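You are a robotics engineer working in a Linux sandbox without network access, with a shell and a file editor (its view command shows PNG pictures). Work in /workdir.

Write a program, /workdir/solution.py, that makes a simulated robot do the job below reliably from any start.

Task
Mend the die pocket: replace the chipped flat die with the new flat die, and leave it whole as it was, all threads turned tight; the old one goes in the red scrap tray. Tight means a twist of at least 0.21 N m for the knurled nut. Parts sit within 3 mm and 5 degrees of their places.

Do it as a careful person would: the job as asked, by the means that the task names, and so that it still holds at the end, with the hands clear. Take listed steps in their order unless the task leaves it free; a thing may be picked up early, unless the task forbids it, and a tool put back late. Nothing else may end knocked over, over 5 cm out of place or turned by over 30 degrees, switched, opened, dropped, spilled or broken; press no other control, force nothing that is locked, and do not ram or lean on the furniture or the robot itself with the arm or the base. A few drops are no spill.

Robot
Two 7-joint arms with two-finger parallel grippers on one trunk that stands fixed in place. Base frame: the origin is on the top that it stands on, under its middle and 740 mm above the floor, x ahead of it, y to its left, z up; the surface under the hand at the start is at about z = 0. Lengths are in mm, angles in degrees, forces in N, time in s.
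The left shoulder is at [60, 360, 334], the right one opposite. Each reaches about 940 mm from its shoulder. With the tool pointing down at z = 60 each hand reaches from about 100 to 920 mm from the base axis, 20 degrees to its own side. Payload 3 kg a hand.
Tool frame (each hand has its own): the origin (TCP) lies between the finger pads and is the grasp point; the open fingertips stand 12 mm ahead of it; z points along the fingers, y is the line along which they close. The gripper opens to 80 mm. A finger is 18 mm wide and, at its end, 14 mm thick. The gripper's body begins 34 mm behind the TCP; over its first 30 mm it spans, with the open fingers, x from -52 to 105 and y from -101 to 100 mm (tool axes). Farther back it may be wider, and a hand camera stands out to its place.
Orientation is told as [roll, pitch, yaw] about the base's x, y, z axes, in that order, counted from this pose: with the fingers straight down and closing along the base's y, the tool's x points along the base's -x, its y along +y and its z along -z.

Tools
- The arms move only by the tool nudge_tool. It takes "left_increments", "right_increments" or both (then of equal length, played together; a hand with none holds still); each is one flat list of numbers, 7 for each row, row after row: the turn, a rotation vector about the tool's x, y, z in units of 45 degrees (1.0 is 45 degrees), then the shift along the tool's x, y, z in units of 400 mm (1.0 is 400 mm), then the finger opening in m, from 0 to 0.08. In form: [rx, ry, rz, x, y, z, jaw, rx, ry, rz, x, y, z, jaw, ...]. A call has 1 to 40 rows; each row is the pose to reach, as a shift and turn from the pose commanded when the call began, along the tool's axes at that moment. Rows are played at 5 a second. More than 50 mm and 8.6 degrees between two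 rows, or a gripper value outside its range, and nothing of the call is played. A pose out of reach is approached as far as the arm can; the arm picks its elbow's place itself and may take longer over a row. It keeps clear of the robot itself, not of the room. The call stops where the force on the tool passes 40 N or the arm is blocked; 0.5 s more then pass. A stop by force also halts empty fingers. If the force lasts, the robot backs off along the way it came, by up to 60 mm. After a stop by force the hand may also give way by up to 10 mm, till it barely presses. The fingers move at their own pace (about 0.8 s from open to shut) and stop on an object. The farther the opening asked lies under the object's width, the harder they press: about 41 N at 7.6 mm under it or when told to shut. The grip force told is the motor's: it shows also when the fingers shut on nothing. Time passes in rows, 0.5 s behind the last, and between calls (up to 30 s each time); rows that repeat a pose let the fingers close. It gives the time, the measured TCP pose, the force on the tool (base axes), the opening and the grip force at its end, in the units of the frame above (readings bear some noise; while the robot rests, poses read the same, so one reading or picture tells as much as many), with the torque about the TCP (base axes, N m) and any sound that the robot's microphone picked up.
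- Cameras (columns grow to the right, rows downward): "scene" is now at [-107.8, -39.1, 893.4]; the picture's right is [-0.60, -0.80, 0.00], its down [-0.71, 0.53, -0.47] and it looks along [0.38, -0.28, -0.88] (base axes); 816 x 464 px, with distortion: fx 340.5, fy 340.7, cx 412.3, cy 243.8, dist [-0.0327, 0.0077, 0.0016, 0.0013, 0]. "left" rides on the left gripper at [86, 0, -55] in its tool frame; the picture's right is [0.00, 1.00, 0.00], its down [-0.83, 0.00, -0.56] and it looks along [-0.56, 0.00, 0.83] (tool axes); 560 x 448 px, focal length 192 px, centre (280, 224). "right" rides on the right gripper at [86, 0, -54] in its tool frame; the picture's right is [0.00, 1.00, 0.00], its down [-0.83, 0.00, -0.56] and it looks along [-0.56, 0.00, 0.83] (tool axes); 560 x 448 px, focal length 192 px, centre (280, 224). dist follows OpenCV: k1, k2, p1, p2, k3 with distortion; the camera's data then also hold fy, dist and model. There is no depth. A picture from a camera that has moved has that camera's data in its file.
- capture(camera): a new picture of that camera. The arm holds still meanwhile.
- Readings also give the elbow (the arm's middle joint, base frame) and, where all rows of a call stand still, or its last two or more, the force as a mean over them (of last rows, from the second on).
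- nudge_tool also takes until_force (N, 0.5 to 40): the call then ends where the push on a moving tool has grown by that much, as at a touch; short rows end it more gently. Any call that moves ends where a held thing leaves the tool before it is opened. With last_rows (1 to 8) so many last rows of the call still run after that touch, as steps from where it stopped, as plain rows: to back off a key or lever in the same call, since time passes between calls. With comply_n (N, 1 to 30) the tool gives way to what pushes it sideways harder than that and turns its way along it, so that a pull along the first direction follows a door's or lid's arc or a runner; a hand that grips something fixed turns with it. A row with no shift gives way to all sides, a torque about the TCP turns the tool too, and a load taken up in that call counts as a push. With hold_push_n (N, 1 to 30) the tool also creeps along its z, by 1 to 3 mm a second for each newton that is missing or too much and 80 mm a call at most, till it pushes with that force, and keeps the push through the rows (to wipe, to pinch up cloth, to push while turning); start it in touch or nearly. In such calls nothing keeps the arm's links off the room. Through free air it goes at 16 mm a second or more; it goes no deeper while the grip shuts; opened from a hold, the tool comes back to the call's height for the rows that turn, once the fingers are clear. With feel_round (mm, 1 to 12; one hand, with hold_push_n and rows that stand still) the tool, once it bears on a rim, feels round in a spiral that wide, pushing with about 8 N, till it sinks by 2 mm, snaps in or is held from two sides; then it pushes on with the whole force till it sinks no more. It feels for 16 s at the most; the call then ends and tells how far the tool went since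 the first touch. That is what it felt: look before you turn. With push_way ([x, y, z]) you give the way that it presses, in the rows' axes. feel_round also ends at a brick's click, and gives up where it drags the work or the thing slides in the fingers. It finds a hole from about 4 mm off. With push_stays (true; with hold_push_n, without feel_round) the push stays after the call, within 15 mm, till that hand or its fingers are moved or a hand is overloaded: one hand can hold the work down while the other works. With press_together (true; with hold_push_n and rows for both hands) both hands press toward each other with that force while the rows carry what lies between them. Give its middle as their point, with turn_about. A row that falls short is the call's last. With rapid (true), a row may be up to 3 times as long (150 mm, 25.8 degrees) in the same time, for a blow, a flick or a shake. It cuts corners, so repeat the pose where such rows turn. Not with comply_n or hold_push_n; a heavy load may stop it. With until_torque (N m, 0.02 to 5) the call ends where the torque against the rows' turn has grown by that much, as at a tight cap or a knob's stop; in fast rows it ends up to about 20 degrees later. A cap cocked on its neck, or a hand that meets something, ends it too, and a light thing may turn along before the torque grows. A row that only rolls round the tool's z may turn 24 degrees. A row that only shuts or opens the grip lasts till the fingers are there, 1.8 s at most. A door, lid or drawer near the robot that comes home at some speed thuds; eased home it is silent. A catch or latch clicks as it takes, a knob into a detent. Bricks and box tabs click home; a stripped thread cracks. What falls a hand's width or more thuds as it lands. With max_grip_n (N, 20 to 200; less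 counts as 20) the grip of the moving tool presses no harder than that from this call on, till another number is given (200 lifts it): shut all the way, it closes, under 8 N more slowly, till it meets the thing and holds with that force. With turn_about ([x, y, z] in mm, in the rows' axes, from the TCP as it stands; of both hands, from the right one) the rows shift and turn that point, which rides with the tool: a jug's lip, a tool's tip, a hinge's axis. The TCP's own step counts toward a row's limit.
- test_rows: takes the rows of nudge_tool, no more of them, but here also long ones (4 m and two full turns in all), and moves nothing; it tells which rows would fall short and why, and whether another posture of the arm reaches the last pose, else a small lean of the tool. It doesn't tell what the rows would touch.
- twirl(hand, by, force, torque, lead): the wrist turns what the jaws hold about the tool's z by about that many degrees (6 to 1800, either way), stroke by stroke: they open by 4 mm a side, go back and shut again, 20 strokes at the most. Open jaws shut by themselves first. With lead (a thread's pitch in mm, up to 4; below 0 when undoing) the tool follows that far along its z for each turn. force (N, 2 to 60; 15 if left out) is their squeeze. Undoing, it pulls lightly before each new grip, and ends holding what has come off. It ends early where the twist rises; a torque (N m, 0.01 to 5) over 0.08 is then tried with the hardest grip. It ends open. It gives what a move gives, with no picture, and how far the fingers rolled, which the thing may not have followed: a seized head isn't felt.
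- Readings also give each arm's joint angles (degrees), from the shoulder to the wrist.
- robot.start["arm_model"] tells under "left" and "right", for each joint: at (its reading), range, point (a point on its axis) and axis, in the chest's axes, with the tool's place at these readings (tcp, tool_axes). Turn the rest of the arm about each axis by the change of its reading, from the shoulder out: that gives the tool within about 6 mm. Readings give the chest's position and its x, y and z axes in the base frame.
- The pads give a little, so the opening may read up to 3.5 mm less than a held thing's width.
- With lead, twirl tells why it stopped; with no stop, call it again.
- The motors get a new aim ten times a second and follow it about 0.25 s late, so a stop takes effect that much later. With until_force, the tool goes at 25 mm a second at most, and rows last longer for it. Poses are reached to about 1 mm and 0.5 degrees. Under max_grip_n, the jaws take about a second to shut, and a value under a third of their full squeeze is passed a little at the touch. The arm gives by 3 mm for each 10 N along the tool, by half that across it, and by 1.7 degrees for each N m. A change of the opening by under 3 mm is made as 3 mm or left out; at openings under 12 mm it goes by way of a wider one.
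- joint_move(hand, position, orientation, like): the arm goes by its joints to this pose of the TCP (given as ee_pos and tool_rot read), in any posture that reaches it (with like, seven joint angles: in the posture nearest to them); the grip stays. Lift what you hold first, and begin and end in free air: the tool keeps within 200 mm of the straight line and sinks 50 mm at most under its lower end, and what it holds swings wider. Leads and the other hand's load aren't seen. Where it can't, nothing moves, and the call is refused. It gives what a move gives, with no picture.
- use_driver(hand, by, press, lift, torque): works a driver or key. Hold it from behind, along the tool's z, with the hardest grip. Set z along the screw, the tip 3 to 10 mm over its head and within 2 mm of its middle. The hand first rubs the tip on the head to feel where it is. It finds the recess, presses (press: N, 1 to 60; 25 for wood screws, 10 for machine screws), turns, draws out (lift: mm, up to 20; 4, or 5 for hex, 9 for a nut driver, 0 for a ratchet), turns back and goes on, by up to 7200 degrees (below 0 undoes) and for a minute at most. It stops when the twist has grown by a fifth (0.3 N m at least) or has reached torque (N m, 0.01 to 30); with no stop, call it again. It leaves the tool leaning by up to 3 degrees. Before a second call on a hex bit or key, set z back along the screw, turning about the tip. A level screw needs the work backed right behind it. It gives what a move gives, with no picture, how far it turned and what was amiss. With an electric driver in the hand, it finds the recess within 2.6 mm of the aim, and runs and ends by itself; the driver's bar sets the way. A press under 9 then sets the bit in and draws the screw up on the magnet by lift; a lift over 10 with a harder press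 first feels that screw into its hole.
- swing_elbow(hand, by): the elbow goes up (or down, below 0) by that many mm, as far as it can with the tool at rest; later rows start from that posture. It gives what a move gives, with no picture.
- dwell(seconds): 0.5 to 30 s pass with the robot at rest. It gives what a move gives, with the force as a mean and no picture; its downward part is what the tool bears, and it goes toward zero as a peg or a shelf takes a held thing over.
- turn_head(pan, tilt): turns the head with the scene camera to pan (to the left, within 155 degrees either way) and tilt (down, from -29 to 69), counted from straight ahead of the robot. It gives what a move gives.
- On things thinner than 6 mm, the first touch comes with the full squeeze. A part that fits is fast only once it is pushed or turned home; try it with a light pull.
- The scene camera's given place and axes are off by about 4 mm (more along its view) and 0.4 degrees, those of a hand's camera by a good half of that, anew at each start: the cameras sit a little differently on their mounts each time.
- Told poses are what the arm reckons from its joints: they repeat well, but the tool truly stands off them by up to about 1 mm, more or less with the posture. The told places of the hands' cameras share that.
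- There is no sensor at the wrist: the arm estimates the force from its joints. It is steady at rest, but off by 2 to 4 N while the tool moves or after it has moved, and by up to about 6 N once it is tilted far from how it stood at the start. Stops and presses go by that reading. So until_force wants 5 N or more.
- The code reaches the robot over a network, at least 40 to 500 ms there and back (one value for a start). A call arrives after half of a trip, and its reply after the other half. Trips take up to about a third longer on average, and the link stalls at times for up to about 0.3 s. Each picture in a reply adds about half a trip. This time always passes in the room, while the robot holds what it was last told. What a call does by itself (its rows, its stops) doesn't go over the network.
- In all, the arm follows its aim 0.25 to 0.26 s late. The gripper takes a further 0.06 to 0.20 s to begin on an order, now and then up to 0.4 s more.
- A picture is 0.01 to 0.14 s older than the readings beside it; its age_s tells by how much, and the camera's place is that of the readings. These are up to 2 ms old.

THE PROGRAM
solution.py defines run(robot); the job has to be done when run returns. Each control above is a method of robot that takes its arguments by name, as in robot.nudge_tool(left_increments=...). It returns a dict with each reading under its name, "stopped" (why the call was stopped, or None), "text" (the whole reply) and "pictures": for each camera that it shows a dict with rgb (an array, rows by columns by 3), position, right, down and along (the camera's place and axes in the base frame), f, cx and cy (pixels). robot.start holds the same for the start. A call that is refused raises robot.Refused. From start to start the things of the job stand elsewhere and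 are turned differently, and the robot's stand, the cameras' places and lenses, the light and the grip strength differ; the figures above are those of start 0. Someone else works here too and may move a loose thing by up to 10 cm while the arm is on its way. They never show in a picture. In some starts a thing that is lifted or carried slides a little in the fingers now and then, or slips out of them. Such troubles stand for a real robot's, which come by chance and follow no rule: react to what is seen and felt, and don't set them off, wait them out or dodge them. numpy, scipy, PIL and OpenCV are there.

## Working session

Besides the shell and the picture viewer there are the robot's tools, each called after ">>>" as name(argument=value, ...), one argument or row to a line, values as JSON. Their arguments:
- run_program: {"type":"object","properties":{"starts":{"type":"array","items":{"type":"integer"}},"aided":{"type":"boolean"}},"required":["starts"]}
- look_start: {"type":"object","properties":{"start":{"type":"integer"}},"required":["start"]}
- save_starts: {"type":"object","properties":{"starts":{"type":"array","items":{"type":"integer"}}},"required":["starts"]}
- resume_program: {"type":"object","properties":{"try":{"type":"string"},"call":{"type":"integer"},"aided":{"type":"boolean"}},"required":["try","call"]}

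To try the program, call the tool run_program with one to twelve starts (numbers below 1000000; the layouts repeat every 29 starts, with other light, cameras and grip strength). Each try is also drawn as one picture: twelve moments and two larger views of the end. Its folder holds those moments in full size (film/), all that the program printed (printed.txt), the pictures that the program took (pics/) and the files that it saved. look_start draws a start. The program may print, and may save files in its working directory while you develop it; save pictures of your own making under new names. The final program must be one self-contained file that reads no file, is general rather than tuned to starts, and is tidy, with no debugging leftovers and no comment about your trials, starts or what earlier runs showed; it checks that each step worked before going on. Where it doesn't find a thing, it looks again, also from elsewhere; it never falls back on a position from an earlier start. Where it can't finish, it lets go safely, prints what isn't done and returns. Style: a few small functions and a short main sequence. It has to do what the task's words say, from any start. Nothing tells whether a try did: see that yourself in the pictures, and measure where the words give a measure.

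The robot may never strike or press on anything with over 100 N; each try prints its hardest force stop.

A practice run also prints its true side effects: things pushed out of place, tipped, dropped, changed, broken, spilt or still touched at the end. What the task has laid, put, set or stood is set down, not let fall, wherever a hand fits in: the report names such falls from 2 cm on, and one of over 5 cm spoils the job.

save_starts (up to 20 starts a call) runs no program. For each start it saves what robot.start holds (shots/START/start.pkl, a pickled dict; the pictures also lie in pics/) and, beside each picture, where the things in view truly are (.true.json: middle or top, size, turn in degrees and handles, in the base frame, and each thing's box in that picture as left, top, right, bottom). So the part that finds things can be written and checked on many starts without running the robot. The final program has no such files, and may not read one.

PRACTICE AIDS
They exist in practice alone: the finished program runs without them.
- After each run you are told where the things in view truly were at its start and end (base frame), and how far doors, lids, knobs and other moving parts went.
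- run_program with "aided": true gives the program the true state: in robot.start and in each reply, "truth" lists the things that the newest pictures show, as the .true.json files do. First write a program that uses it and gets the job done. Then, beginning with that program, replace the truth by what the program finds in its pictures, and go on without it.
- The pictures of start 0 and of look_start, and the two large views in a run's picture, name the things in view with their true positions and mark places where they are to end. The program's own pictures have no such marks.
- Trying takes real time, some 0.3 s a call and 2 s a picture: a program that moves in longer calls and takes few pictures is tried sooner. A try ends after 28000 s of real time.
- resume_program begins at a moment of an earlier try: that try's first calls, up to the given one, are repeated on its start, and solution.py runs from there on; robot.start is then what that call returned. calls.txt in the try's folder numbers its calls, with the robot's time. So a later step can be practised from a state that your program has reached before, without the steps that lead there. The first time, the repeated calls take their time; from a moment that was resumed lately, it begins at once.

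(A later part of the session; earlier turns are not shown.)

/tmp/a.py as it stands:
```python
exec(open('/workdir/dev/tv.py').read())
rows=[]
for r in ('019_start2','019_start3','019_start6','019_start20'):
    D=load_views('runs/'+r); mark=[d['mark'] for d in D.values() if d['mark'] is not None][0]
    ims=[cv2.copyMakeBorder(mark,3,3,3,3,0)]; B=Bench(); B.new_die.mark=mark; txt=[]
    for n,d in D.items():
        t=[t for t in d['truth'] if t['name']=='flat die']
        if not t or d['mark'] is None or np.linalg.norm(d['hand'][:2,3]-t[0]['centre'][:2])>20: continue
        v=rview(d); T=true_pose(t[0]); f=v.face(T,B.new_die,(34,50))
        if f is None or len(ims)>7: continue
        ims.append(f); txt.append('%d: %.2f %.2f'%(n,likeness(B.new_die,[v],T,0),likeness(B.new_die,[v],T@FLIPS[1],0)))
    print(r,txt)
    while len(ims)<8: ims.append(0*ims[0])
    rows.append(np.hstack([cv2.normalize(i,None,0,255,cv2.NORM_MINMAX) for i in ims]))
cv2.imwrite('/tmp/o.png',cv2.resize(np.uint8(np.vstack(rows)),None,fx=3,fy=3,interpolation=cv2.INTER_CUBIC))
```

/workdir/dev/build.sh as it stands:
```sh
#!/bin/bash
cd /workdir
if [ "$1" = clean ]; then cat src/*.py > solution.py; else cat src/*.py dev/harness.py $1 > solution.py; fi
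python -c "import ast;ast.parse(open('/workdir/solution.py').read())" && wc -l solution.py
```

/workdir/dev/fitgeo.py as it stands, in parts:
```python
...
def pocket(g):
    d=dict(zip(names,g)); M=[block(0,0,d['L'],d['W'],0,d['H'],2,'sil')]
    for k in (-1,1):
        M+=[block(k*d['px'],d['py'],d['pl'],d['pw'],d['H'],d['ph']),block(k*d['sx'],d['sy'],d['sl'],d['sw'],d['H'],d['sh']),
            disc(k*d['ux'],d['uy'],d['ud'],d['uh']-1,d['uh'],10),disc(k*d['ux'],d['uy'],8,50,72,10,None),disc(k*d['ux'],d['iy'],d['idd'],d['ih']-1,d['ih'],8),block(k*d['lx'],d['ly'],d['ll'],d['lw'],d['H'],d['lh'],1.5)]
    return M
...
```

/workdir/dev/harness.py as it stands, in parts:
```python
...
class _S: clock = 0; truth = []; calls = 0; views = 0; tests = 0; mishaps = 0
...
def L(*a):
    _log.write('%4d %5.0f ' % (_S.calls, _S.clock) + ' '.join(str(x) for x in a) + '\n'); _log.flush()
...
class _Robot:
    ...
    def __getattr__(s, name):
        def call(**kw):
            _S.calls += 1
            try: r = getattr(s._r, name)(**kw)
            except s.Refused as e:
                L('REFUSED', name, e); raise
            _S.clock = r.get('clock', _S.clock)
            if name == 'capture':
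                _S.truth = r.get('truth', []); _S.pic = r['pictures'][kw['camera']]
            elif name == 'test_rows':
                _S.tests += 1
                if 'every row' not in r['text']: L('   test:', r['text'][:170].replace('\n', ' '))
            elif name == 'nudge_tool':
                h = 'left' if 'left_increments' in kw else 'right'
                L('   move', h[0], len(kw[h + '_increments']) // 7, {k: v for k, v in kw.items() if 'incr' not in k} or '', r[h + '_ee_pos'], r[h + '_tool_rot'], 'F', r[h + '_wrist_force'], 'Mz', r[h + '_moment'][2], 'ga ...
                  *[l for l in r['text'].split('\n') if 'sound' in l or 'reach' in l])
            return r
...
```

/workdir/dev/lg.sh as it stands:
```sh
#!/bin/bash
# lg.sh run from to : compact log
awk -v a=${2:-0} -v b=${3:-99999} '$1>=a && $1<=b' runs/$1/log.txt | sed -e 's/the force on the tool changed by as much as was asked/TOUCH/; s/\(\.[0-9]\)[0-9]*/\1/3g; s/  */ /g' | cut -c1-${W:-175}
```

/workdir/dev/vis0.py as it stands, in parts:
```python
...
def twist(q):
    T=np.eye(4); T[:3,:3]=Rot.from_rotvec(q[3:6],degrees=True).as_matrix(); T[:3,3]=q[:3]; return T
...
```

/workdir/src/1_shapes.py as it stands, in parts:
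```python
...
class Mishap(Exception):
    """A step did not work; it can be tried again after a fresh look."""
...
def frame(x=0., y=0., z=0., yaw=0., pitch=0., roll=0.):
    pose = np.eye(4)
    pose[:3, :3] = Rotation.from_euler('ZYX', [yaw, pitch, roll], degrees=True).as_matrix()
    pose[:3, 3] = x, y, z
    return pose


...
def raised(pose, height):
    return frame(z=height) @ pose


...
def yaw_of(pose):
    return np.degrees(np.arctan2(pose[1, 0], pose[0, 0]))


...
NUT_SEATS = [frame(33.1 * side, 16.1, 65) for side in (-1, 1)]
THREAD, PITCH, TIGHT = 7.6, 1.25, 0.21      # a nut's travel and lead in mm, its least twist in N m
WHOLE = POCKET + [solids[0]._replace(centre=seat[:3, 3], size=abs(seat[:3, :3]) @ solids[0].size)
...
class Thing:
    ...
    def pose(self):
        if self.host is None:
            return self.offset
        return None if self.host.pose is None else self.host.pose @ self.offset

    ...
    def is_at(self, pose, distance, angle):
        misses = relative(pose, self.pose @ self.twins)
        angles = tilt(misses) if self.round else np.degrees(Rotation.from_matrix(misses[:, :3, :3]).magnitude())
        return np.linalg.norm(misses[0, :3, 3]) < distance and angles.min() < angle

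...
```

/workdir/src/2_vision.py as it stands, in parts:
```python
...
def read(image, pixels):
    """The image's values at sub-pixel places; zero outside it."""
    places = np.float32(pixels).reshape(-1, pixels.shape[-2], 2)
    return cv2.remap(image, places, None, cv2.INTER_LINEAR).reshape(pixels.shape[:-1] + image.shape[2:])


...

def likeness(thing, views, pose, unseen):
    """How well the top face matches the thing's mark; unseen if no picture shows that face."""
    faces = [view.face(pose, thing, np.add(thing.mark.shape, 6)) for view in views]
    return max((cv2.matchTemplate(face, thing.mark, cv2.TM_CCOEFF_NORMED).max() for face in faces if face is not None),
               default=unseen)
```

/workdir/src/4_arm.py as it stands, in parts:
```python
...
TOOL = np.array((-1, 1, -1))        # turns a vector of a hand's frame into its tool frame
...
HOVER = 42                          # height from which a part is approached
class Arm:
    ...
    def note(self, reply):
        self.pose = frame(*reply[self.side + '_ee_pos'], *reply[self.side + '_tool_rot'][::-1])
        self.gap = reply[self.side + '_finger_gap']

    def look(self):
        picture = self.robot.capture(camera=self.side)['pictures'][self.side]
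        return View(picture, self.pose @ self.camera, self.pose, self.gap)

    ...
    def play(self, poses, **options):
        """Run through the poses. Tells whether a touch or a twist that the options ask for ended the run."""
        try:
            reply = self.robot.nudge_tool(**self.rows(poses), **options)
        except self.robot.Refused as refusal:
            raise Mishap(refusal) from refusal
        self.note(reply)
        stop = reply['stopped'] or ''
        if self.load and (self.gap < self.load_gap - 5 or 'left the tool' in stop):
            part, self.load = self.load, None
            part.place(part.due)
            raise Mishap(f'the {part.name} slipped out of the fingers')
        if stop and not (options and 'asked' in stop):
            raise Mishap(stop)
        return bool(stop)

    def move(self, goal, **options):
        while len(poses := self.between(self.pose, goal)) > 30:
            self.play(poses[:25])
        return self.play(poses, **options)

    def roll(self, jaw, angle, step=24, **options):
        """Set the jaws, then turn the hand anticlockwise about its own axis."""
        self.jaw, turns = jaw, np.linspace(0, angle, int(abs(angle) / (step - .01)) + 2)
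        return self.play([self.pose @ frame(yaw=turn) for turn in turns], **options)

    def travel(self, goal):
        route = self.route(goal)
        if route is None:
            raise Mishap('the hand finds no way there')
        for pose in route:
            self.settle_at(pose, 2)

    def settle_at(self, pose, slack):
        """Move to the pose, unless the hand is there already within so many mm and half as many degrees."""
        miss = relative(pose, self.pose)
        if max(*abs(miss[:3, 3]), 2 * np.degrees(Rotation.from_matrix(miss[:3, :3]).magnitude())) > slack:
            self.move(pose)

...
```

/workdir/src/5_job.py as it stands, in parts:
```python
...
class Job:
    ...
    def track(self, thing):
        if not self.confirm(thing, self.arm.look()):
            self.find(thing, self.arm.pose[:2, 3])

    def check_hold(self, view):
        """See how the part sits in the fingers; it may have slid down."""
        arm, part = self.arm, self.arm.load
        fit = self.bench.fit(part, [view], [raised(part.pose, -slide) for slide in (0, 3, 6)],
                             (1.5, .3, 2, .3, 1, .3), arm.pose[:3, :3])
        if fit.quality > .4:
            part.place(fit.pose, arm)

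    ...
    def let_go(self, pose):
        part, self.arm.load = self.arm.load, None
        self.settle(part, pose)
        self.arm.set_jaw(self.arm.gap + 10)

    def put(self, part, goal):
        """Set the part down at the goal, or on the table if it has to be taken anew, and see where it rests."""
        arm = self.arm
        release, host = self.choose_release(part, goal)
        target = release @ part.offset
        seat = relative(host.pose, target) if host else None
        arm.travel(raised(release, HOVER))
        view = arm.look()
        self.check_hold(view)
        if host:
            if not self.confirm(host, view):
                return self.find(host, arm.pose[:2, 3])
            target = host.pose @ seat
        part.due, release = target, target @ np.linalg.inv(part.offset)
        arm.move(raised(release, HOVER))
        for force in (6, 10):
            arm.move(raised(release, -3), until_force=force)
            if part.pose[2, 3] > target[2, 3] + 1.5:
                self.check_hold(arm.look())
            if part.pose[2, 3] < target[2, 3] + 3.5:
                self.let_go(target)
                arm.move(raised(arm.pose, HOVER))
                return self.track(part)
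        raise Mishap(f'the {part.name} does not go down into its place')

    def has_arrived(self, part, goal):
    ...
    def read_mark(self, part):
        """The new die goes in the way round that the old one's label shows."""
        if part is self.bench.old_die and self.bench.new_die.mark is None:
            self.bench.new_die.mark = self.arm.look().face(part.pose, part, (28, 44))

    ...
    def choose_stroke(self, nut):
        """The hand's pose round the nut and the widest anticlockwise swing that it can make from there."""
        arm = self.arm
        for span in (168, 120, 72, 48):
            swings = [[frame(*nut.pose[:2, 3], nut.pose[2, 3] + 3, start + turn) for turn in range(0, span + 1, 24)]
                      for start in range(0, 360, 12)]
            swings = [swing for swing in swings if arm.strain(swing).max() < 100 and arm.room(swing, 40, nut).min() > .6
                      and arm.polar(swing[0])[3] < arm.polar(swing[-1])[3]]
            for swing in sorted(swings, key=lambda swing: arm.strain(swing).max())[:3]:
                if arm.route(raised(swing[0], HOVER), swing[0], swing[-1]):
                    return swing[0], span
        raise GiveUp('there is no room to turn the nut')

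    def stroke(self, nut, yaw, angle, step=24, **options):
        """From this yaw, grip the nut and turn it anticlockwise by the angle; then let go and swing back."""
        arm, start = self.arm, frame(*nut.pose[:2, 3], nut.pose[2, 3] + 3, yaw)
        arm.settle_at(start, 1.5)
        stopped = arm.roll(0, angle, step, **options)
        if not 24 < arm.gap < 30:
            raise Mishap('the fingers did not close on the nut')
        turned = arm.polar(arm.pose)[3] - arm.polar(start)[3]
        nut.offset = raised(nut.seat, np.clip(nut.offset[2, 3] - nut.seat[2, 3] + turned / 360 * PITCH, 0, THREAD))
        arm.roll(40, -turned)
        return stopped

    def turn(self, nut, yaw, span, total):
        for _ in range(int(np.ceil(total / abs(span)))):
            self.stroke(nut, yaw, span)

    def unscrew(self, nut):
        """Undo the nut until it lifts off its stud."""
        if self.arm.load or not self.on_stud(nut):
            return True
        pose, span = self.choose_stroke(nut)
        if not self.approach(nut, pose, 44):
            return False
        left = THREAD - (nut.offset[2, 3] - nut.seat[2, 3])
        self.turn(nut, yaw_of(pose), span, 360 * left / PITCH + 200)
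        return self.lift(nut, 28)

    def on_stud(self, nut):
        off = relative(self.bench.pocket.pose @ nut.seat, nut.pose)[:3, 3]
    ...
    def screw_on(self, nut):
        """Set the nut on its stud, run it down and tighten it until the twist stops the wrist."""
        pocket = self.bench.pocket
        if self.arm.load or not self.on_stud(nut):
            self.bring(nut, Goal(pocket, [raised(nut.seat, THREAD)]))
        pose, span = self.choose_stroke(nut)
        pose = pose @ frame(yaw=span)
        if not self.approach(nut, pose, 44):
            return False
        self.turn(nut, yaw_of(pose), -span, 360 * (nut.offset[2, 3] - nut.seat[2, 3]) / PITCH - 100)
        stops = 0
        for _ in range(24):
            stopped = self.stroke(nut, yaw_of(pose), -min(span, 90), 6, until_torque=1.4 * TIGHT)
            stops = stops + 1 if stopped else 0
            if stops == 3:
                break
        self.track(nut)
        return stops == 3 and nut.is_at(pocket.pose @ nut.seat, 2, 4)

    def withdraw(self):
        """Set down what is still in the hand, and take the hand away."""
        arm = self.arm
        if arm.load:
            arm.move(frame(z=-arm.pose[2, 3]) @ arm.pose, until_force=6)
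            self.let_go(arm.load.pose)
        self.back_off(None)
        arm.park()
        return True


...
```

```bash
cd /workdir; python - <<'E'
def sub(f, a, b):
    s=open(f).read(); assert s.count(a)==1, (f,a,s.count(a))
    open(f,'w').write(s.replace(a,b))
sub('src/1_shapes.py',"THREAD, PITCH, TIGHT = 7.6, 1.25, 0.21 ","THREAD, PITCH, TIGHT = 7.5, 1.25, 0.21 ")
sub('src/2_vision.py',"np.add(thing.mark.shape, 6)","np.add(thing.mark.shape, thing.play)")
sub('src/2_vision.py',"def likeness(thing, views, pose, unseen):","def likeness(thing, views, pose, unseen):")
sub('src/2_vision.py',"np.add(thing.mark.shape, thing.play)","np.add(thing.mark.shape, (8, 8 * round(thing.half[0] / 18)))")
f='src/4_arm.py'
sub(f,'''    def travel(self, goal):''','''    def twist(self, angle, torque):
        """Turn what is between the jaws clockwise by the angle at most. Tells whether the twist rose to the torque."""
        reply = self.robot.twirl(hand=self.side, by=angle, force=40, torque=torque, lead=PITCH)
        self.note(reply)
        return 'rose to the torque' in (reply['stopped'] or '')

    def feel_down(self):
        """Press what is held onto the rim that it rests on, and feel round until it sinks in."""
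        self.play([self.pose] * 3, hold_push_n=8, feel_round=3, push_way=(-self.pose[2, :3] * TOOL).tolist())

    def travel(self, goal):''')
sub(f,"if stop and not (options and 'asked' in stop):","if stop and not (options and 'asked' in stop or 'feel_round' in options):")
f='src/5_job.py'
sub(f,"(1.5, .3, 2, .3, 1, .3)","(1.5, .3, 2, .3, 3, .3)")
sub(f,"(28, 44)","(26, 52)")
sub(f,"""        for force in (6, 10):
            arm.move(raised(release, -3), until_force=force)
            if part.pose[2, 3] > target[2, 3] + 1.5:
                self.check_hold(arm.look())
            if part.pose[2, 3] < target[2, 3] + 3.5:
                self.let_go(target)
                arm.move(raised(arm.pose, HOVER))
                return self.track(part)
        raise Mishap(f'the {part.name} does not go down into its place')
""","""        arm.move(raised(release, -3), until_force=6)
        for _ in range(2):
            if not self.is_down(part, target):
                arm.feel_down()
        if not self.is_down(part, target):
            raise Mishap(f'the {part.name} does not go down into its place')
        self.let_go(target)
        arm.move(raised(arm.pose, HOVER))
        self.track(part)

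    def is_down(self, part, target):
        if part.pose[2, 3] > target[2, 3] + 1.5:
            self.check_hold(self.arm.look())
        return part.pose[2, 3] < target[2, 3] + 3.5
""")
s=open(f).read()
a=s.index("    def stroke("); b=s.index("    def unscrew(")
s=s[:a]+'''    def turn(self, nut, yaw, span, total):
        """Turn the nut anticlockwise by the total angle, in strokes from this yaw that are no wider than the span."""
        arm, count = self.arm, int(np.ceil(abs(total) / span))
        for _ in range(count):
            arm.settle_at(self.around(nut, yaw), 1.5)
            arm.roll(0, total / count)
            if not 24 < arm.gap < 30:
                raise Mishap('the fingers did not close on the nut')
            height = nut.offset[2, 3] - nut.seat[2, 3] + total / count / 360 * PITCH
            nut.offset = raised(nut.seat, np.clip(height, 0, THREAD))
            arm.roll(40, -total / count)

    def around(self, nut, yaw):
        return frame(*nut.pose[:2, 3], nut.pose[2, 3] + 3, yaw)

'''+s[b:]
s=s.replace("[[frame(*nut.pose[:2, 3], nut.pose[2, 3] + 3, start + turn) for","[[self.around(nut, start + turn) for")
a=s.index("        self.turn(nut, yaw_of(pose), -span,"); b=s.index("    def withdraw(")
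s=s[:a]+'''        yaw, checks = yaw_of(pose), []
        self.turn(nut, yaw, span, -360 * (nut.offset[2, 3] - nut.seat[2, 3]) / PITCH)
        while checks[-2:] != [True, True]:
            if len(checks) > 15:
                raise Mishap('the nut does not get tight')
            self.arm.settle_at(self.around(nut, yaw), 1.5)
            checks.append(self.arm.twist(min(span, 120), 1.4 * TIGHT))
            self.turn(nut, yaw, span, -48)      # as far as the fingers can take it before they slide
        self.arm.move(raised(self.arm.pose, HOVER))
        self.track(nut)
        return nut.is_at(pocket.pose @ nut.seat, 2, 4)

'''+s[b:]
open(f,'w').write(s)
f='src/4_arm.py'
sub(f,"def roll(self, jaw, angle, step=24, **options):","def roll(self, jaw, angle):")
sub(f,"int(abs(angle) / (step - .01)) + 2)\n        return self.play([self.pose @ frame(yaw=turn) for turn in turns], **options)","int(abs(angle) / 23) + 2)\n        self.play([self.pose @ frame(yaw=turn) for turn in turns])")
f='dev/harness.py'
sub(f,"            elif name == 'nudge_tool':","""            elif name == 'twirl':
                h = kw['hand']; L('   twirl', kw['by'], r[h + '_ee_pos'], r[h + '_tool_rot'], r['stopped'], [l for l in r['text'].split('\\n') if 'rolled' in l or 'strokes' in l or 'sound' in l])
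            elif name == 'nudge_tool':""")
sub(f,"if 'sound' in l or 'reach' in l]","if 'sound' in l or 'reach' in l or 'feel' in l or 'felt' in l or 'sank' in l or 'touch' in l]")
E
cat > dev/p_off.py <<'E'
_ch = Job.check_hold; _rng = np.random.default_rng(int(_time.time())); _put = Job.put
def put(self, part, goal):
    _S.bad = goal.host is self.bench.pocket and part.name != 'new die' and not getattr(part, 'tried', 0)
    if _S.bad: part.tried = 1
    return _put(self, part, goal)
def check_hold(self, view):
    _ch(self, view)
    if getattr(_S, 'bad', 0):
        _S.bad = 0; a = _rng.uniform(0, 7); d = _rng.uniform(1, 2.5); L('OFFSET', d * np.cos(a), d * np.sin(a))
        self.arm.load.offset = frame(d * np.cos(a), d * np.sin(a)) @ self.arm.load.offset
Job.check_hold = check_hold; Job.put = put
E
dev/build.sh dev/p_off.py
```

```text
1128 solution.py
```

>>> run_program(
  starts=[2,21,26,1],
  aided=true,
)

```text
start 2: the program ran to its end; ended at 535 s after 393 calls; force stops 0; side effects: none; picture: runs/021_start2/film.png
truly, at the start (base frame, mm): die pocket middle [318.0, -126.0, 37.0], turned -40.0 degrees; flat die middle [320.0, -303.0, 17.0], turned 129.0 degrees; die clamp middle [304.0, -92.0, 56.0], turned -40.0 degrees; die clamp middle [355.0, -134.0, 56.0], turned -40.0 degrees; knurled nut middle [303.0, -93.0, 70.0], turned -40.0 degrees; knurled nut middle [354.0, -135.0, 70.0], turned -40.0 degrees; chipped flat die middle [315.0, -131.0, 33.0], turned -40.0 degrees; red scrap tray top [400.0, 130.0, 4.0], turned -90.0 degrees; leaflet middle [631.0, -172.0, 133.0], turned -94.0 degrees; scrap tray middle [400.0, 130.0, 15.0], turned -90.0 degrees; job card middle [660.0, 320.0, 0.0], turned -103.0 degrees
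truly, at the end (base frame, mm): die pocket middle [318.0, -126.0, 37.0], turned -40.0 degrees; flat die middle [320.0, -303.0, 17.0], turned 129.0 degrees; die clamp middle [159.0, 120.0, 6.0], turned -30.0 degrees; die clamp middle [310.0, 299.0, 6.0], turned 0.0 degrees; knurled nut middle [429.0, -297.0, 8.0], turned 130.0 degrees; knurled nut middle [249.0, 60.0, 8.0], turned -167.0 degrees; chipped flat die middle [401.0, 130.0, 21.0], turned -89.0 degrees; red scrap tray top [400.0, 130.0, 4.0], turned -90.0 degrees
[388] Stopped: it failed again and again. Not done: put the new die in its place; put the clamp in its place; put the clamp in its place; screw a nut on tight; screw a nut on tight.
calls 393 views 56 tests 102 clock 535 wall 300 cpu 27

start 21: the program ran to its end; ended at 573 s after 466 calls; force stops 0; side effects: none; picture: runs/021_start21/film.png
truly, at the start (base frame, mm): die pocket middle [200.0, -127.0, 37.0], turned -112.0 degrees; flat die middle [336.0, -127.0, 17.0], turned -25.0 degrees; die clamp middle [228.0, -102.0, 56.0], turned -112.0 degrees; die clamp middle [204.0, -164.0, 56.0], turned -112.0 degrees; knurled nut middle [228.0, -102.0, 70.0], turned -112.0 degrees; knurled nut middle [203.0, -163.0, 70.0], turned -112.0 degrees; chipped flat die middle [195.0, -124.0, 33.0], turned -112.0 degrees; red scrap tray top [400.0, 180.0, 4.0], turned -90.0 degrees; leaflet middle [609.0, -98.0, 133.0], turned -103.0 degrees; scrap tray middle [400.0, 180.0, 15.0], turned -90.0 degrees; job card middle [660.0, 370.0, 0.0], turned -103.0 degrees
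truly, at the end (base frame, mm): die pocket middle [201.0, -127.0, 37.0], turned -112.0 degrees; flat die middle [132.0, 59.0, 17.0], turned 0.0 degrees; die clamp middle [250.0, 60.0, 6.0], turned -90.0 degrees; die clamp middle [431.0, -90.0, 6.0], turned -91.0 degrees; knurled nut middle [370.0, 0.0, 8.0], turned 125.0 degrees; knurled nut middle [340.0, -270.0, 8.0], turned 120.0 degrees; chipped flat die middle [402.0, 180.0, 21.0], turned -90.0 degrees; red scrap tray top [400.0, 180.0, 4.0], turned -90.0 degrees
[291] Trying again: the new die is not between the fingers.
[304] Trying again: the new die is not between the fingers.
[317] Trying again: the new die is not between the fingers.
[330] Trying again: the new die is not between the fingers.
[343] Trying again: the new die is not between the fingers.
[356] Trying again: the new die is not between the fingers.
[369] Trying again: the new die is not between the fingers.
[382] Trying again: the new die is not between the fingers.
[395] Trying again: the new die is not between the fingers.
[408] Trying again: the new die is not between the fingers.
[421] Trying again: the new die is not between the fingers.
[434] Trying again: the new die is not between the fingers.
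[447] Trying again: the new die is not between the fingers.
[460] Trying again: the new die is not between the fingers.
[460] Stopped: it failed again and again. Not done: put the new die in its place; put the clamp in its place; put the clamp in its place; screw a nut on tight; screw a nut on tight.
calls 466 views 85 tests 100 clock 573 wall 318 cpu 25

start 26: the program ran to its end; ended at 912 s after 527 calls; force stops 0; side effects: none; picture: runs/021_start26/film.png
truly, at the start (base frame, mm): die pocket middle [209.0, -135.0, 37.0], turned -91.0 degrees; flat die middle [382.0, -118.0, 17.0], turned -38.0 degrees; die clamp middle [226.0, -103.0, 56.0], turned -91.0 degrees; die clamp middle [225.0, -169.0, 56.0], turned -91.0 degrees; knurled nut middle [225.0, -103.0, 70.0], turned -91.0 degrees; knurled nut middle [224.0, -168.0, 70.0], turned -91.0 degrees; chipped flat die middle [203.0, -135.0, 33.0], turned -91.0 degrees; red scrap tray top [400.0, 180.0, 4.0], turned -90.0 degrees; leaflet middle [571.0, -144.0, 133.0], turned -85.0 degrees; scrap tray middle [400.0, 180.0, 15.0], turned -90.0 degrees; leaflet middle [941.0, -70.0, 133.0], turned 90.0 degrees
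truly, at the end (base frame, mm): die pocket middle [209.0, -134.0, 37.0], turned -92.0 degrees; flat die middle [202.0, -134.0, 33.0], turned 88.0 degrees; die clamp middle [227.0, -102.0, 56.0], turned -92.0 degrees; die clamp middle [225.0, -168.0, 56.0], turned -92.0 degrees; knurled nut middle [226.0, -102.0, 70.0], turned 100.0 degrees; knurled nut middle [224.0, -168.0, 70.0], turned 59.0 degrees; chipped flat die middle [402.0, 180.0, 21.0], turned -90.0 degrees; red scrap tray top [400.0, 180.0, 4.0], turned -90.0 degrees
[521] The die pocket is mended.
calls 527 views 80 tests 98 clock 912 wall 496 cpu 39

start 1: the program ran to its end; ended at 440 s after 301 calls; force stops 1, the hardest at 40 N; side effects: dp worn was dropped, not set down; picture: runs/021_start1/film.png
truly, at the start (base frame, mm): die pocket middle [317.0, -166.0, 37.0], turned -62.0 degrees; flat die middle [178.0, -145.0, 17.0], turned -66.0 degrees; die clamp middle [317.0, -129.0, 56.0], turned -62.0 degrees; die clamp middle [348.0, -187.0, 56.0], turned -62.0 degrees; knurled nut middle [316.0, -129.0, 70.0], turned -62.0 degrees; knurled nut middle [347.0, -188.0, 70.0], turned -62.0 degrees; chipped flat die middle [312.0, -169.0, 33.0], turned -62.0 degrees; red scrap tray top [350.0, 80.0, 4.0], turned -90.0 degrees; leaflet middle [551.0, -181.0, 133.0], turned -97.0 degrees; scrap tray middle [350.0, 80.0, 15.0], turned -90.0 degrees; job card middle [610.0, 270.0, 0.0], turned -103.0 degrees; leaflet middle [891.0, -170.0, 133.0], turned 90.0 degrees
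truly, at the end (base frame, mm): die pocket middle [318.0, -166.0, 37.0], turned -63.0 degrees; flat die middle [178.0, -145.0, 17.0], turned -66.0 degrees; die clamp middle [400.0, 269.0, 6.0], turned -30.0 degrees; die clamp middle [160.0, -31.0, 6.0], turned 120.0 degrees; knurled nut middle [221.0, 30.0, 8.0], turned 142.0 degrees; knurled nut middle [490.0, 179.0, 8.0], turned 163.0 degrees; chipped flat die middle [433.0, -31.0, 10.0], turned -123.0 degrees; red scrap tray top [350.0, 80.0, 4.0], turned -90.0 degrees
[113] Trying again: stopped in row 2 (left hand): the force on the tool passed its limit at 40 N (the readings are from after the stop); the commanded pose is now the measured one.
[259] Trying again: the chipped die slipped out of the fingers.
[295] Stopped: the chipped die lies where no hand can take it. Not done: put the chipped die in the scrap tray; put the new die in its place; put the clamp in its place; put the clamp in its place; screw a nut on tight; screw a nut on tight.
calls 301 views 46 tests 68 clock 440 wall 256 cpu 25
```

```bash
cd /workdir; dev/lg.sh 021_start1 105 116; echo ...;  dev/lg.sh 021_start1 246 296 | grep -v -E "q 0\.[0-4]" | grep -v "move . 13"; echo; dev/lg.sh 021_start21 255 292 | grep -v " move "
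```

```text
 105 175 move l 2 {'until_force': 13} [317.5, -128.3, 123.9] [-0.2, -0.2, 144.5] F [-0.9, -0.7, -0.7] Mz 0.0 gap 27.0 44.7 
 106 175 fit nut views [15] q 0.93 (317.8 -128.5 122.6 | -62.4 0.8 -0.3) moved [ 0.4 -0.2 -0.1] ERR [-0.2 0.6 0.6] yaw - tilt 0 hold (-0.4 -0.0 -1.3 | 153.1 0.5 -0.4)
 106 175 PUT nut Goal(host=None, seats=[])
 109 177 move l 5 [220.1, 30.7, 124.7] [-0.1, 0.2, 150.1] F [-0.3, -0.7, -1.0] Mz -0.1 gap 27.0 43.9 
 110 178 move l 2 [218.5, 29.6, 54.3] [0.2, -0.2, 150.0] F [0.5, -0.3, 0.0] Mz 0.0 gap 27.0 44.0 
 111 178 fit nut views [16] q 0.95 (218.6 29.5 52.8 | -56.9 1.1 -0.8) moved [-0.2 0.1 -0.2] ERR [-0.5 0.6 -0.2] yaw - tilt 0 hold (-0.1 -0.0 -1.5 | 153.1 1.0 -0.5)
 112 179 move l 1 [220.3, 29.7, 54.8] [0.0, 0.2, 150.0] F [-1.0, 0.6, 0.2] Mz -0.0 gap 27.0 43.6 
 113 182 move l 2 {'until_force': 6} [219.9, 30.0, 12.4] [0.2, 0.8, 150.0] F [0.6, 0.4, -0.7] Mz -0.0 gap 27.0 43.4 stopped in row 2 (left hand): the force on the tool passed 
 113 182 PRINT Trying again: stopped in row 2 (left hand): the force on the tool passed its limit at 40 N (the readings are from after the stop); the commanded pose is now the
 113 182 BACK_OFF nut
 114 183 move l 2 [219.8, 30.7, 54.7] [0.2, 0.8, 150.0] F [-0.6, -0.3, -1.4] Mz -0.0 gap 27.0 43.5 
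 114 183 PUT nut Goal(host=None, seats=[])
...
 246 379 move l 1 [310.8, -168.8, 89.0] [0.2, 0.0, -62.9] F [-0.1, 0.0, 0.4] Mz 0.0 gap 35.8 0.1 
 247 380 move l 2 [310.8, -168.5, 88.6] [0.2, -0.1, -62.9] F [-0.1, -0.1, 0.4] Mz 0.0 gap 35.8 0.1 
 248 380 fit chipped die views [34] q 0.84 (312.9 -168.3 33.0 | -62.1 0.0 0.0) moved [1.4 0.3 0. ] ERR [-0.1 -0.3 -0. ] yaw 0.9 tilt 0 
 249 381 move l 1 [312.8, -168.6, 87.2] [0.2, 0.0, -61.8] F [-1.2, -0.7, 0.2] Mz 0.1 gap 35.8 0.1 
 250 383 move l 2 {'until_force': 8} [312.9, -168.2, 46.3] [-0.3, 0.3, -62.4] F [-0.5, -0.6, 0.8] Mz 0.0 gap 35.8 0.0 
 251 383 fit chipped die views [35] q 0.83 (313.0 -168.4 33.0 | -62.3 0.0 0.0) moved [ 0.1 -0.1 0. ] ERR [-0. -0.4 0. ] yaw 0.7 tilt 0 
 252 383 LIFT chipped die 20.0
 253 385 move l 2 [312.8, -168.3, 46.6] [-0.2, 0.2, -62.4] F [-0.6, -0.6, 0.8] Mz 0.0 gap 19.9 43.9 
 254 387 move l 2 {'until_force': 13} [312.5, -168.1, 88.2] [-0.3, 0.2, -62.4] F [0.2, -1.6, -4.2] Mz 0.0 gap 19.9 44.0 
 255 387 fit chipped die views [37] q 0.81 (312.7 -168.2 74.7 | -62.6 -0.4 -0.0) moved [ 0.2 0.1 -0.2] ERR [ 0.7 -0.2 -0.3] yaw 0.4 tilt 0 hold (0.3 0.2 -13.5 | -0.3 -0.6 0.3)
 255 387 PUT chipped die scrap tray
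 258 389 move l 1 [313.0, -167.5, 124.7] [-0.3, 0.0, -62.4] F [0.1, 0.7, -5.0] Mz 0.0 gap 19.9 43.8 
 259 390 move l 7 [350.3, -27.6, 125.6] [-0.1, 0.0, -77.7] F [0.6, 1.3, 0.9] Mz -0.1 gap 0.0 34.1 stopped in row 4 (left hand): the held thing left the tool; the commanded pos
 259 390 PRINT Trying again: the chipped die slipped out of the fingers.
 259 390 BACK_OFF chipped die
 260 392 move l 2 [350.2, -27.5, 125.4] [-0.2, 0.1, -77.6] F [-0.7, 0.7, 0.2] Mz -0.1 gap 27.9 0.1 
 261 392 move l 1 [350.2, -27.4, 125.4] [-0.2, 0.1, -77.6] F [-0.6, 0.8, 0.2] Mz -0.1 gap 27.9 0.0 
 262 392 FIND chipped die [350.2 -27.4]
 265 397 move l 17 [350.1, -27.3, 125.1] [-0.1, 0.0, 37.0] F [-0.8, -0.4, 1.2] Mz 0.0 gap 27.9 0.1 
 278 409 fit chipped die views [39, 40, 41, 42] q 0.81 (432.9 -31.2 10.0 | 56.4 0.0 90.0) moved [-0.4 0.7 0. ] ERR [-0.1 -0.2 0. ] yaw 179.4 tilt 90 
 281 412 move l 2 [350.1, -27.2, 179.5] [0.2, 0.1, 126.8] F [0.0, -0.3, -1.0] Mz -0.1 gap 27.9 0.2 
 282 413 move l 2 [393.8, -22.9, 179.9] [0.3, -0.2, 131.0] F [-0.2, 0.2, 0.0] Mz 0.0 gap 27.9 0.1 
 290 421 move l 14 [433.1, -31.0, 180.2] [-0.3, 0.3, -46.5] F [0.5, -1.9, 0.5] Mz -0.0 gap 27.9 0.2 
 295 424 fit chipped die views [43, 44, 45, 46] q 0.90 (432.2 -30.8 10.0 | -123.4 0.0 90.0) moved [0.6 1.9 0. ] ERR [-0.8 0.2 0. ] yaw -0.4 tilt 90 
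 295 424 CHOOSE_GRIP chipped die scrap tray
 295 424 PRINT Stopped: the chipped die lies where no hand can take it. Not done: put the chipped die in the scrap tray; put the new die in its place; put the clamp in its pla
 295 424 WITHDRAW
 295 424 BACK_OFF None
 296 428 move l 2 [432.5, -31.5, 179.5] [-0.1, 0.1, 43.7] F [0.0, 0.3, 0.4] Mz 0.0 gap 36.0 0.1 

 256 376 fit new die views [39] q 0.85 (335.8 -126.6 17.0 | -25.0 0.0 0.0) moved [-0. -0.1 0. ] ERR [-0.2 0.4 0. ] yaw 0.0 tilt 0 
 256 376 CHOOSE_GRIP new die die pocket
 258 376 APPROACH new die (335.8 -126.6 30.0 | 155.0 0.0 0.0) 36.0
 263 381 fit new die views [40] q 0.84 (335.9 -126.5 17.0 | -25.3 0.0 -0.0) moved [0.2 0.1 0. ] ERR [-0.1 0.5 0. ] yaw -0.3 tilt 0 
 266 384 fit new die views [41] q 0.95 (336.2 -126.8 17.0 | -25.3 0.0 0.0) moved [ 0.2 -0.3 0. ] ERR [0.2 0.2 0. ] yaw -0.3 tilt 0 
 266 384 LIFT new die 20.00000000000001
 269 388 fit new die views [42] q 0.98 (336.0 -125.8 58.6 | -25.3 0.9 -0.0) moved [-0.7 0.2 -0.3] ERR [ 0. 0.2 -0.4] yaw -0.3 tilt 0 hold (-0.3 0.2 -13.4 | -179.9 0.9 -0.0)
 269 388 PUT new die die pocket
 275 394 fit new die views [43] q 0.85 (129.4 59.4 60.2 | -0.0 -0.0 -0.0) moved [-0.6 0.2 0. ] ERR [-0.6 0.4 0.2] yaw -0.0 tilt 0 hold (0.3 -0.0 -13.4 | 180.0 0.3 -0.0)
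 280 400 fit new die views [44] q 0.93 (131.8 59.6 17.7 | -0.2 0.9 -0.0) moved [ 1.8 -0.4 0. ] ERR [-0.2 0.6 0.7] yaw -0.2 tilt 0 
 280 400 CHOOSE_GRIP new die die pocket
 282 400 APPROACH new die (132.0 59.6 30.7 | -0.2 0.9 -0.0) 36.0
 288 411 fit new die views [45] q 0.73 (131.4 59.5 17.7 | -0.1 0.9 -0.0) moved [-0.4 -0.1 0. ] ERR [-0.6 0.5 0.7] yaw -0.1 tilt 0 
 291 414 fit new die views [46] q 0.63 (130.3 59.5 17.7 | -0.4 0.9 -0.0) moved [-1.2 -0. 0. ] ERR [-1.7 0.5 0.7] yaw -0.4 tilt 0 
 291 414 PRINT Trying again: the new die is not between the fingers.
 291 414 BACK_OFF new die
```

```bash
cd /workdir; sed -i "s/('019_start2','019_start3','019_start6','019_start20')/('021_start2','021_start21','021_start26')/; s/(34,50)/(34,76)/; s/mark,3,3,3,3,0/mark,4,4,12,12,0/; s/fx=3,fy=3/fx=2.3,fy=2.3/" /tmp/a.py; python /tmp/a.py; W=330 dev/lg.sh 021_start26 | grep -E -A1 "OFFSET|feel_round|twirl" | grep -v -E "^--|fit die|move . (4|9) "
```

```text
021_start2 ['41: 0.61 0.70', '42: 0.84 0.52', '43: 0.66 0.75', '44: 0.83 0.52', '45: 0.59 0.75', '46: 0.85 0.51', '47: 0.62 0.74']
021_start21 ['39: 0.84 0.54', '40: 0.84 0.55', '41: 0.79 0.60', '42: 0.80 0.58', '43: 0.77 0.57', '44: 0.81 0.56', '45: 0.79 0.46']
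021_start26 ['44: 0.56 0.44', '45: 0.75 0.57', '46: 0.82 0.65', '47: 0.82 0.62', '48: 0.65 0.48', '49: 0.67 0.75', '50: 0.68 0.75']
 342 531 OFFSET -0.10536162293059555 2.2362339550087844
 346 539 move l 3 {'hold_push_n': 8, 'feel_round': 3, 'push_way': [-0.024432178152653153, -5.421010862427522e-20, 0.9]} [225.6, -102.2, 63.2] [0.0, 1.1, -0.7] F [-0.7, -1.6, 1.2] Mz 0.2 gap 25.6 33.6 stopped in row 3 (left hand): it sank and bears again, or is held from two sides; the commanded pose is now the measured one the l
 347 541 move l 2 [225.6, -102.2, 63.2] [0.0, 1.1, -0.7] F [-0.5, -1.8, 0.9] Mz 0.2 gap 35.6 0.0 
 369 567 OFFSET -1.966297793845285 0.4533919742129321
 393 597 OFFSET 0.2625637325840935 1.077664959988109
 397 609 move l 3 {'hold_push_n': 8, 'feel_round': 3, 'push_way': [-0.024432178152653153, 0.0017448073675459027, 0.9]} [225.2, -101.9, 82.9] [-0.3, 1.2, -61.0] F [-0.9, -1.4, 1.7] Mz 0.0 gap 26.8 34.1 stopped in row 3 (left hand): it sank and bears again, or is held from two sides; the commanded pose is now the measured one the 
 398 610 move l 2 [225.2, -101.9, 82.8] [-0.3, 1.2, -60.9] F [-0.7, -0.6, 1.4] Mz 0.0 gap 36.8 0.1 
 439 715 twirl 120 [225.0, -102.4, 75.9] [0.0, 0.0, -88.2] the twist at the wrist rose to the torque asked for ['fingers rolled: 32.0', 'strokes: 2']
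 440 717 move l 6 [225.5, -102.2, 76.7] [-0.2, 0.0, -47.9] F [-0.1, -1.5, -0.7] Mz 0.1 gap 39.6 0.1 
 443 734 twirl 120 [225.2, -101.6, 76.0] [0.0, 0.0, -63.6] the twist at the wrist rose to the torque asked for ['fingers rolled: 2.0', 'strokes: 2']
 444 736 move l 3 [224.7, -102.4, 75.9] [0.0, 0.0, -47.9] F [-0.1, -1.4, -0.2] Mz 0.1 gap 39.6 0.1 
 467 761 OFFSET -0.5423281778513295 2.4075315971979907
 512 873 twirl 120 [223.6, -167.4, 76.8] [0.0, 0.2, -95.7] the twist at the wrist rose to the torque asked for ['fingers rolled: 21.0', 'strokes: 2']
 516 891 twirl 120 [223.7, -167.5, 75.6] [0.0, -0.3, -75.6] the twist at the wrist rose to the torque asked for ['fingers rolled: 2.0', 'strokes: 2']
 517 892 move l 1 [223.9, -167.4, 76.5] [0.1, 0.3, -72.3] F [-0.9, -2.0, 2.0] Mz 0.2 gap 41.6 0.1 
```

View /tmp/o.png

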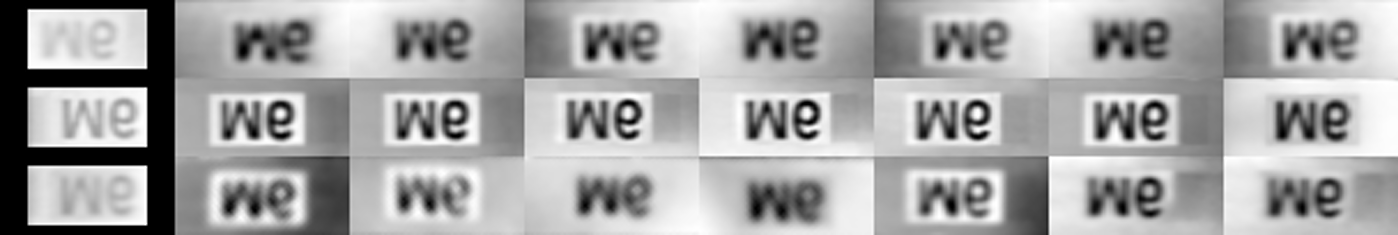

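```bash
cd /workdir; W=230 dev/lg.sh 021_start21 256 304 | grep -v "fit " | cut -c1-200; grep -c "test:" runs/021_start21/log.txt
```

```text
 256 376 CHOOSE_GRIP new die die pocket
 258 376 APPROACH new die (335.8 -126.6 30.0 | 155.0 0.0 0.0) 36.0
 260 378 move l 2 [335.0, -127.0, 125.3] [0.1, 0.1, 155.1] F [0.0, -1.2, 1.9] Mz -0.0 gap 35.9 0.0 
 261 380 move l 2 [336.3, -125.9, 71.7] [0.0, 0.0, 155.0] F [-0.1, -0.8, 0.3] Mz 0.0 gap 35.9 0.0 
 262 381 move l 2 [336.3, -125.9, 71.7] [0.0, 0.0, 155.0] F [0.0, -0.8, 0.5] Mz 0.0 gap 35.9 0.0 
 264 382 move l 1 [336.4, -127.2, 71.8] [0.0, 0.0, 154.5] F [0.3, -0.6, 0.4] Mz 0.0 gap 35.9 0.0 
 265 384 move l 2 {'until_force': 8} [335.4, -126.0, 30.1] [0.0, 0.0, 154.5] F [0.1, -0.4, 0.5] Mz 0.2 gap 35.9 0.1 
 266 384 LIFT new die 20.00000000000001
 267 386 move l 2 [335.5, -126.0, 30.3] [0.0, 0.1, 154.6] F [-0.2, -0.9, 0.6] Mz 0.2 gap 19.9 36.2 
 268 388 move l 2 {'until_force': 13} [335.8, -125.5, 72.0] [0.0, 0.0, 154.6] F [-1.1, 0.6, -4.7] Mz 0.0 gap 19.9 35.6 
 269 388 PUT new die die pocket
 272 390 move l 2 [334.6, -125.8, 124.8] [0.0, 0.0, 154.5] F [-0.7, -0.3, -3.2] Mz -0.0 gap 19.9 36.2 
 273 393 move l 8 [130.1, 59.8, 125.7] [-0.3, 0.0, -180.0] F [0.7, -1.1, -2.9] Mz 0.0 gap 19.9 35.8 
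 274 394 move l 2 [129.6, 59.4, 73.6] [0.0, 0.3, -180.0] F [0.2, -0.4, -4.3] Mz 0.0 gap 19.9 36.3 
 276 395 move l 1 [130.4, 60.2, 72.9] [0.0, -0.7, -179.5] F [0.4, -1.6, -4.3] Mz 0.0 gap 19.9 36.0 
 277 398 move l 2 {'until_force': 6} [130.4, 59.8, 31.0] [0.0, -0.7, -180.0] F [-0.3, -0.5, -3.8] Mz -0.0 gap 19.9 35.8 stopped in row 2 (left hand): TOUCH; the commanded pose now lies on the row's li
 278 399 move l 2 [130.5, 59.8, 31.0] [0.0, -0.7, -180.0] F [-0.6, -0.2, 1.1] Mz 0.0 gap 29.9 0.0 
 279 400 move l 2 [130.7, 59.9, 72.4] [0.0, -0.8, -180.0] F [-1.3, -1.2, -0.1] Mz 0.1 gap 29.9 0.1 
 280 400 CHOOSE_GRIP new die die pocket
 282 400 APPROACH new die (132.0 59.6 30.7 | -0.2 0.9 -0.0) 36.0
 284 402 move l 2 [130.5, 59.8, 125.1] [0.1, -0.7, -179.9] F [-0.2, 0.2, 0.4] Mz -0.0 gap 29.9 0.1 
 285 408 move l 26 [131.8, 59.4, 125.2] [0.2, 0.8, -0.3] F [-0.7, -0.9, 0.6] Mz -0.1 gap 29.9 0.0 
 286 410 move l 2 [131.9, 59.6, 72.6] [-0.2, 0.9, -0.1] F [0.6, -1.0, 0.9] Mz 0.1 gap 29.9 0.0 
 287 411 move l 2 [132.1, 59.7, 72.6] [-0.2, 0.9, 0.0] F [0.5, -1.2, 1.0] Mz 0.1 gap 35.9 0.1 
 289 413 move l 1 [132.1, 59.7, 72.6] [-0.2, 0.9, 0.0] F [0.4, -1.1, 1.0] Mz 0.1 gap 35.9 0.0 
 290 414 move l 2 {'until_force': 8} [131.0, 60.0, 51.8] [0.2, 0.9, -0.5] F [-0.7, -0.4, 0.0] Mz 0.0 gap 35.9 0.1 left hand out of reach, approached as far as the arm can: row 2 (row 2: the arm would 
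 291 414 PRINT Trying again: the new die is not between the fingers.
 291 414 BACK_OFF new die
 292 416 move l 2 [130.9, 59.9, 51.8] [0.2, 0.9, -0.5] F [-0.9, -0.4, 0.0] Mz 0.0 gap 43.9 0.0 
 293 418 move l 2 [131.3, 59.5, 93.6] [0.3, 1.0, -0.3] F [-1.6, 0.5, 0.4] Mz 0.0 gap 43.9 0.1 
 294 418 CHOOSE_GRIP new die die pocket
 296 418 APPROACH new die (131.2 59.7 30.7 | -0.1 0.9 -0.0) 36.0
 298 420 move l 1 [131.5, 59.7, 125.3] [0.3, 1.0, -0.4] F [-0.1, -1.6, -0.3] Mz -0.0 gap 43.9 0.0 
 299 421 move l 2 [130.9, 59.3, 73.1] [-0.3, 1.1, 0.2] F [-0.7, -1.4, 1.3] Mz 0.1 gap 43.9 0.1 
 300 422 move l 2 [130.8, 59.2, 72.9] [-0.2, 0.9, 0.1] F [-0.7, -1.2, 1.0] Mz 0.1 gap 35.9 0.2 
 302 424 move l 1 [131.9, 60.3, 72.7] [-0.2, 1.0, 0.1] F [-1.0, -1.3, 0.9] Mz 0.1 gap 35.9 0.0 
 303 425 move l 2 {'until_force': 8} [131.8, 59.1, 50.2] [0.2, 1.0, -0.3] F [-0.8, -0.8, 1.6] Mz 0.0 gap 35.9 0.0 left hand out of reach, approached as far as the arm can: row 2 (row 2: the arm would 
 304 425 PRINT Trying again: the new die is not between the fingers.
 304 425 BACK_OFF new die
0
```

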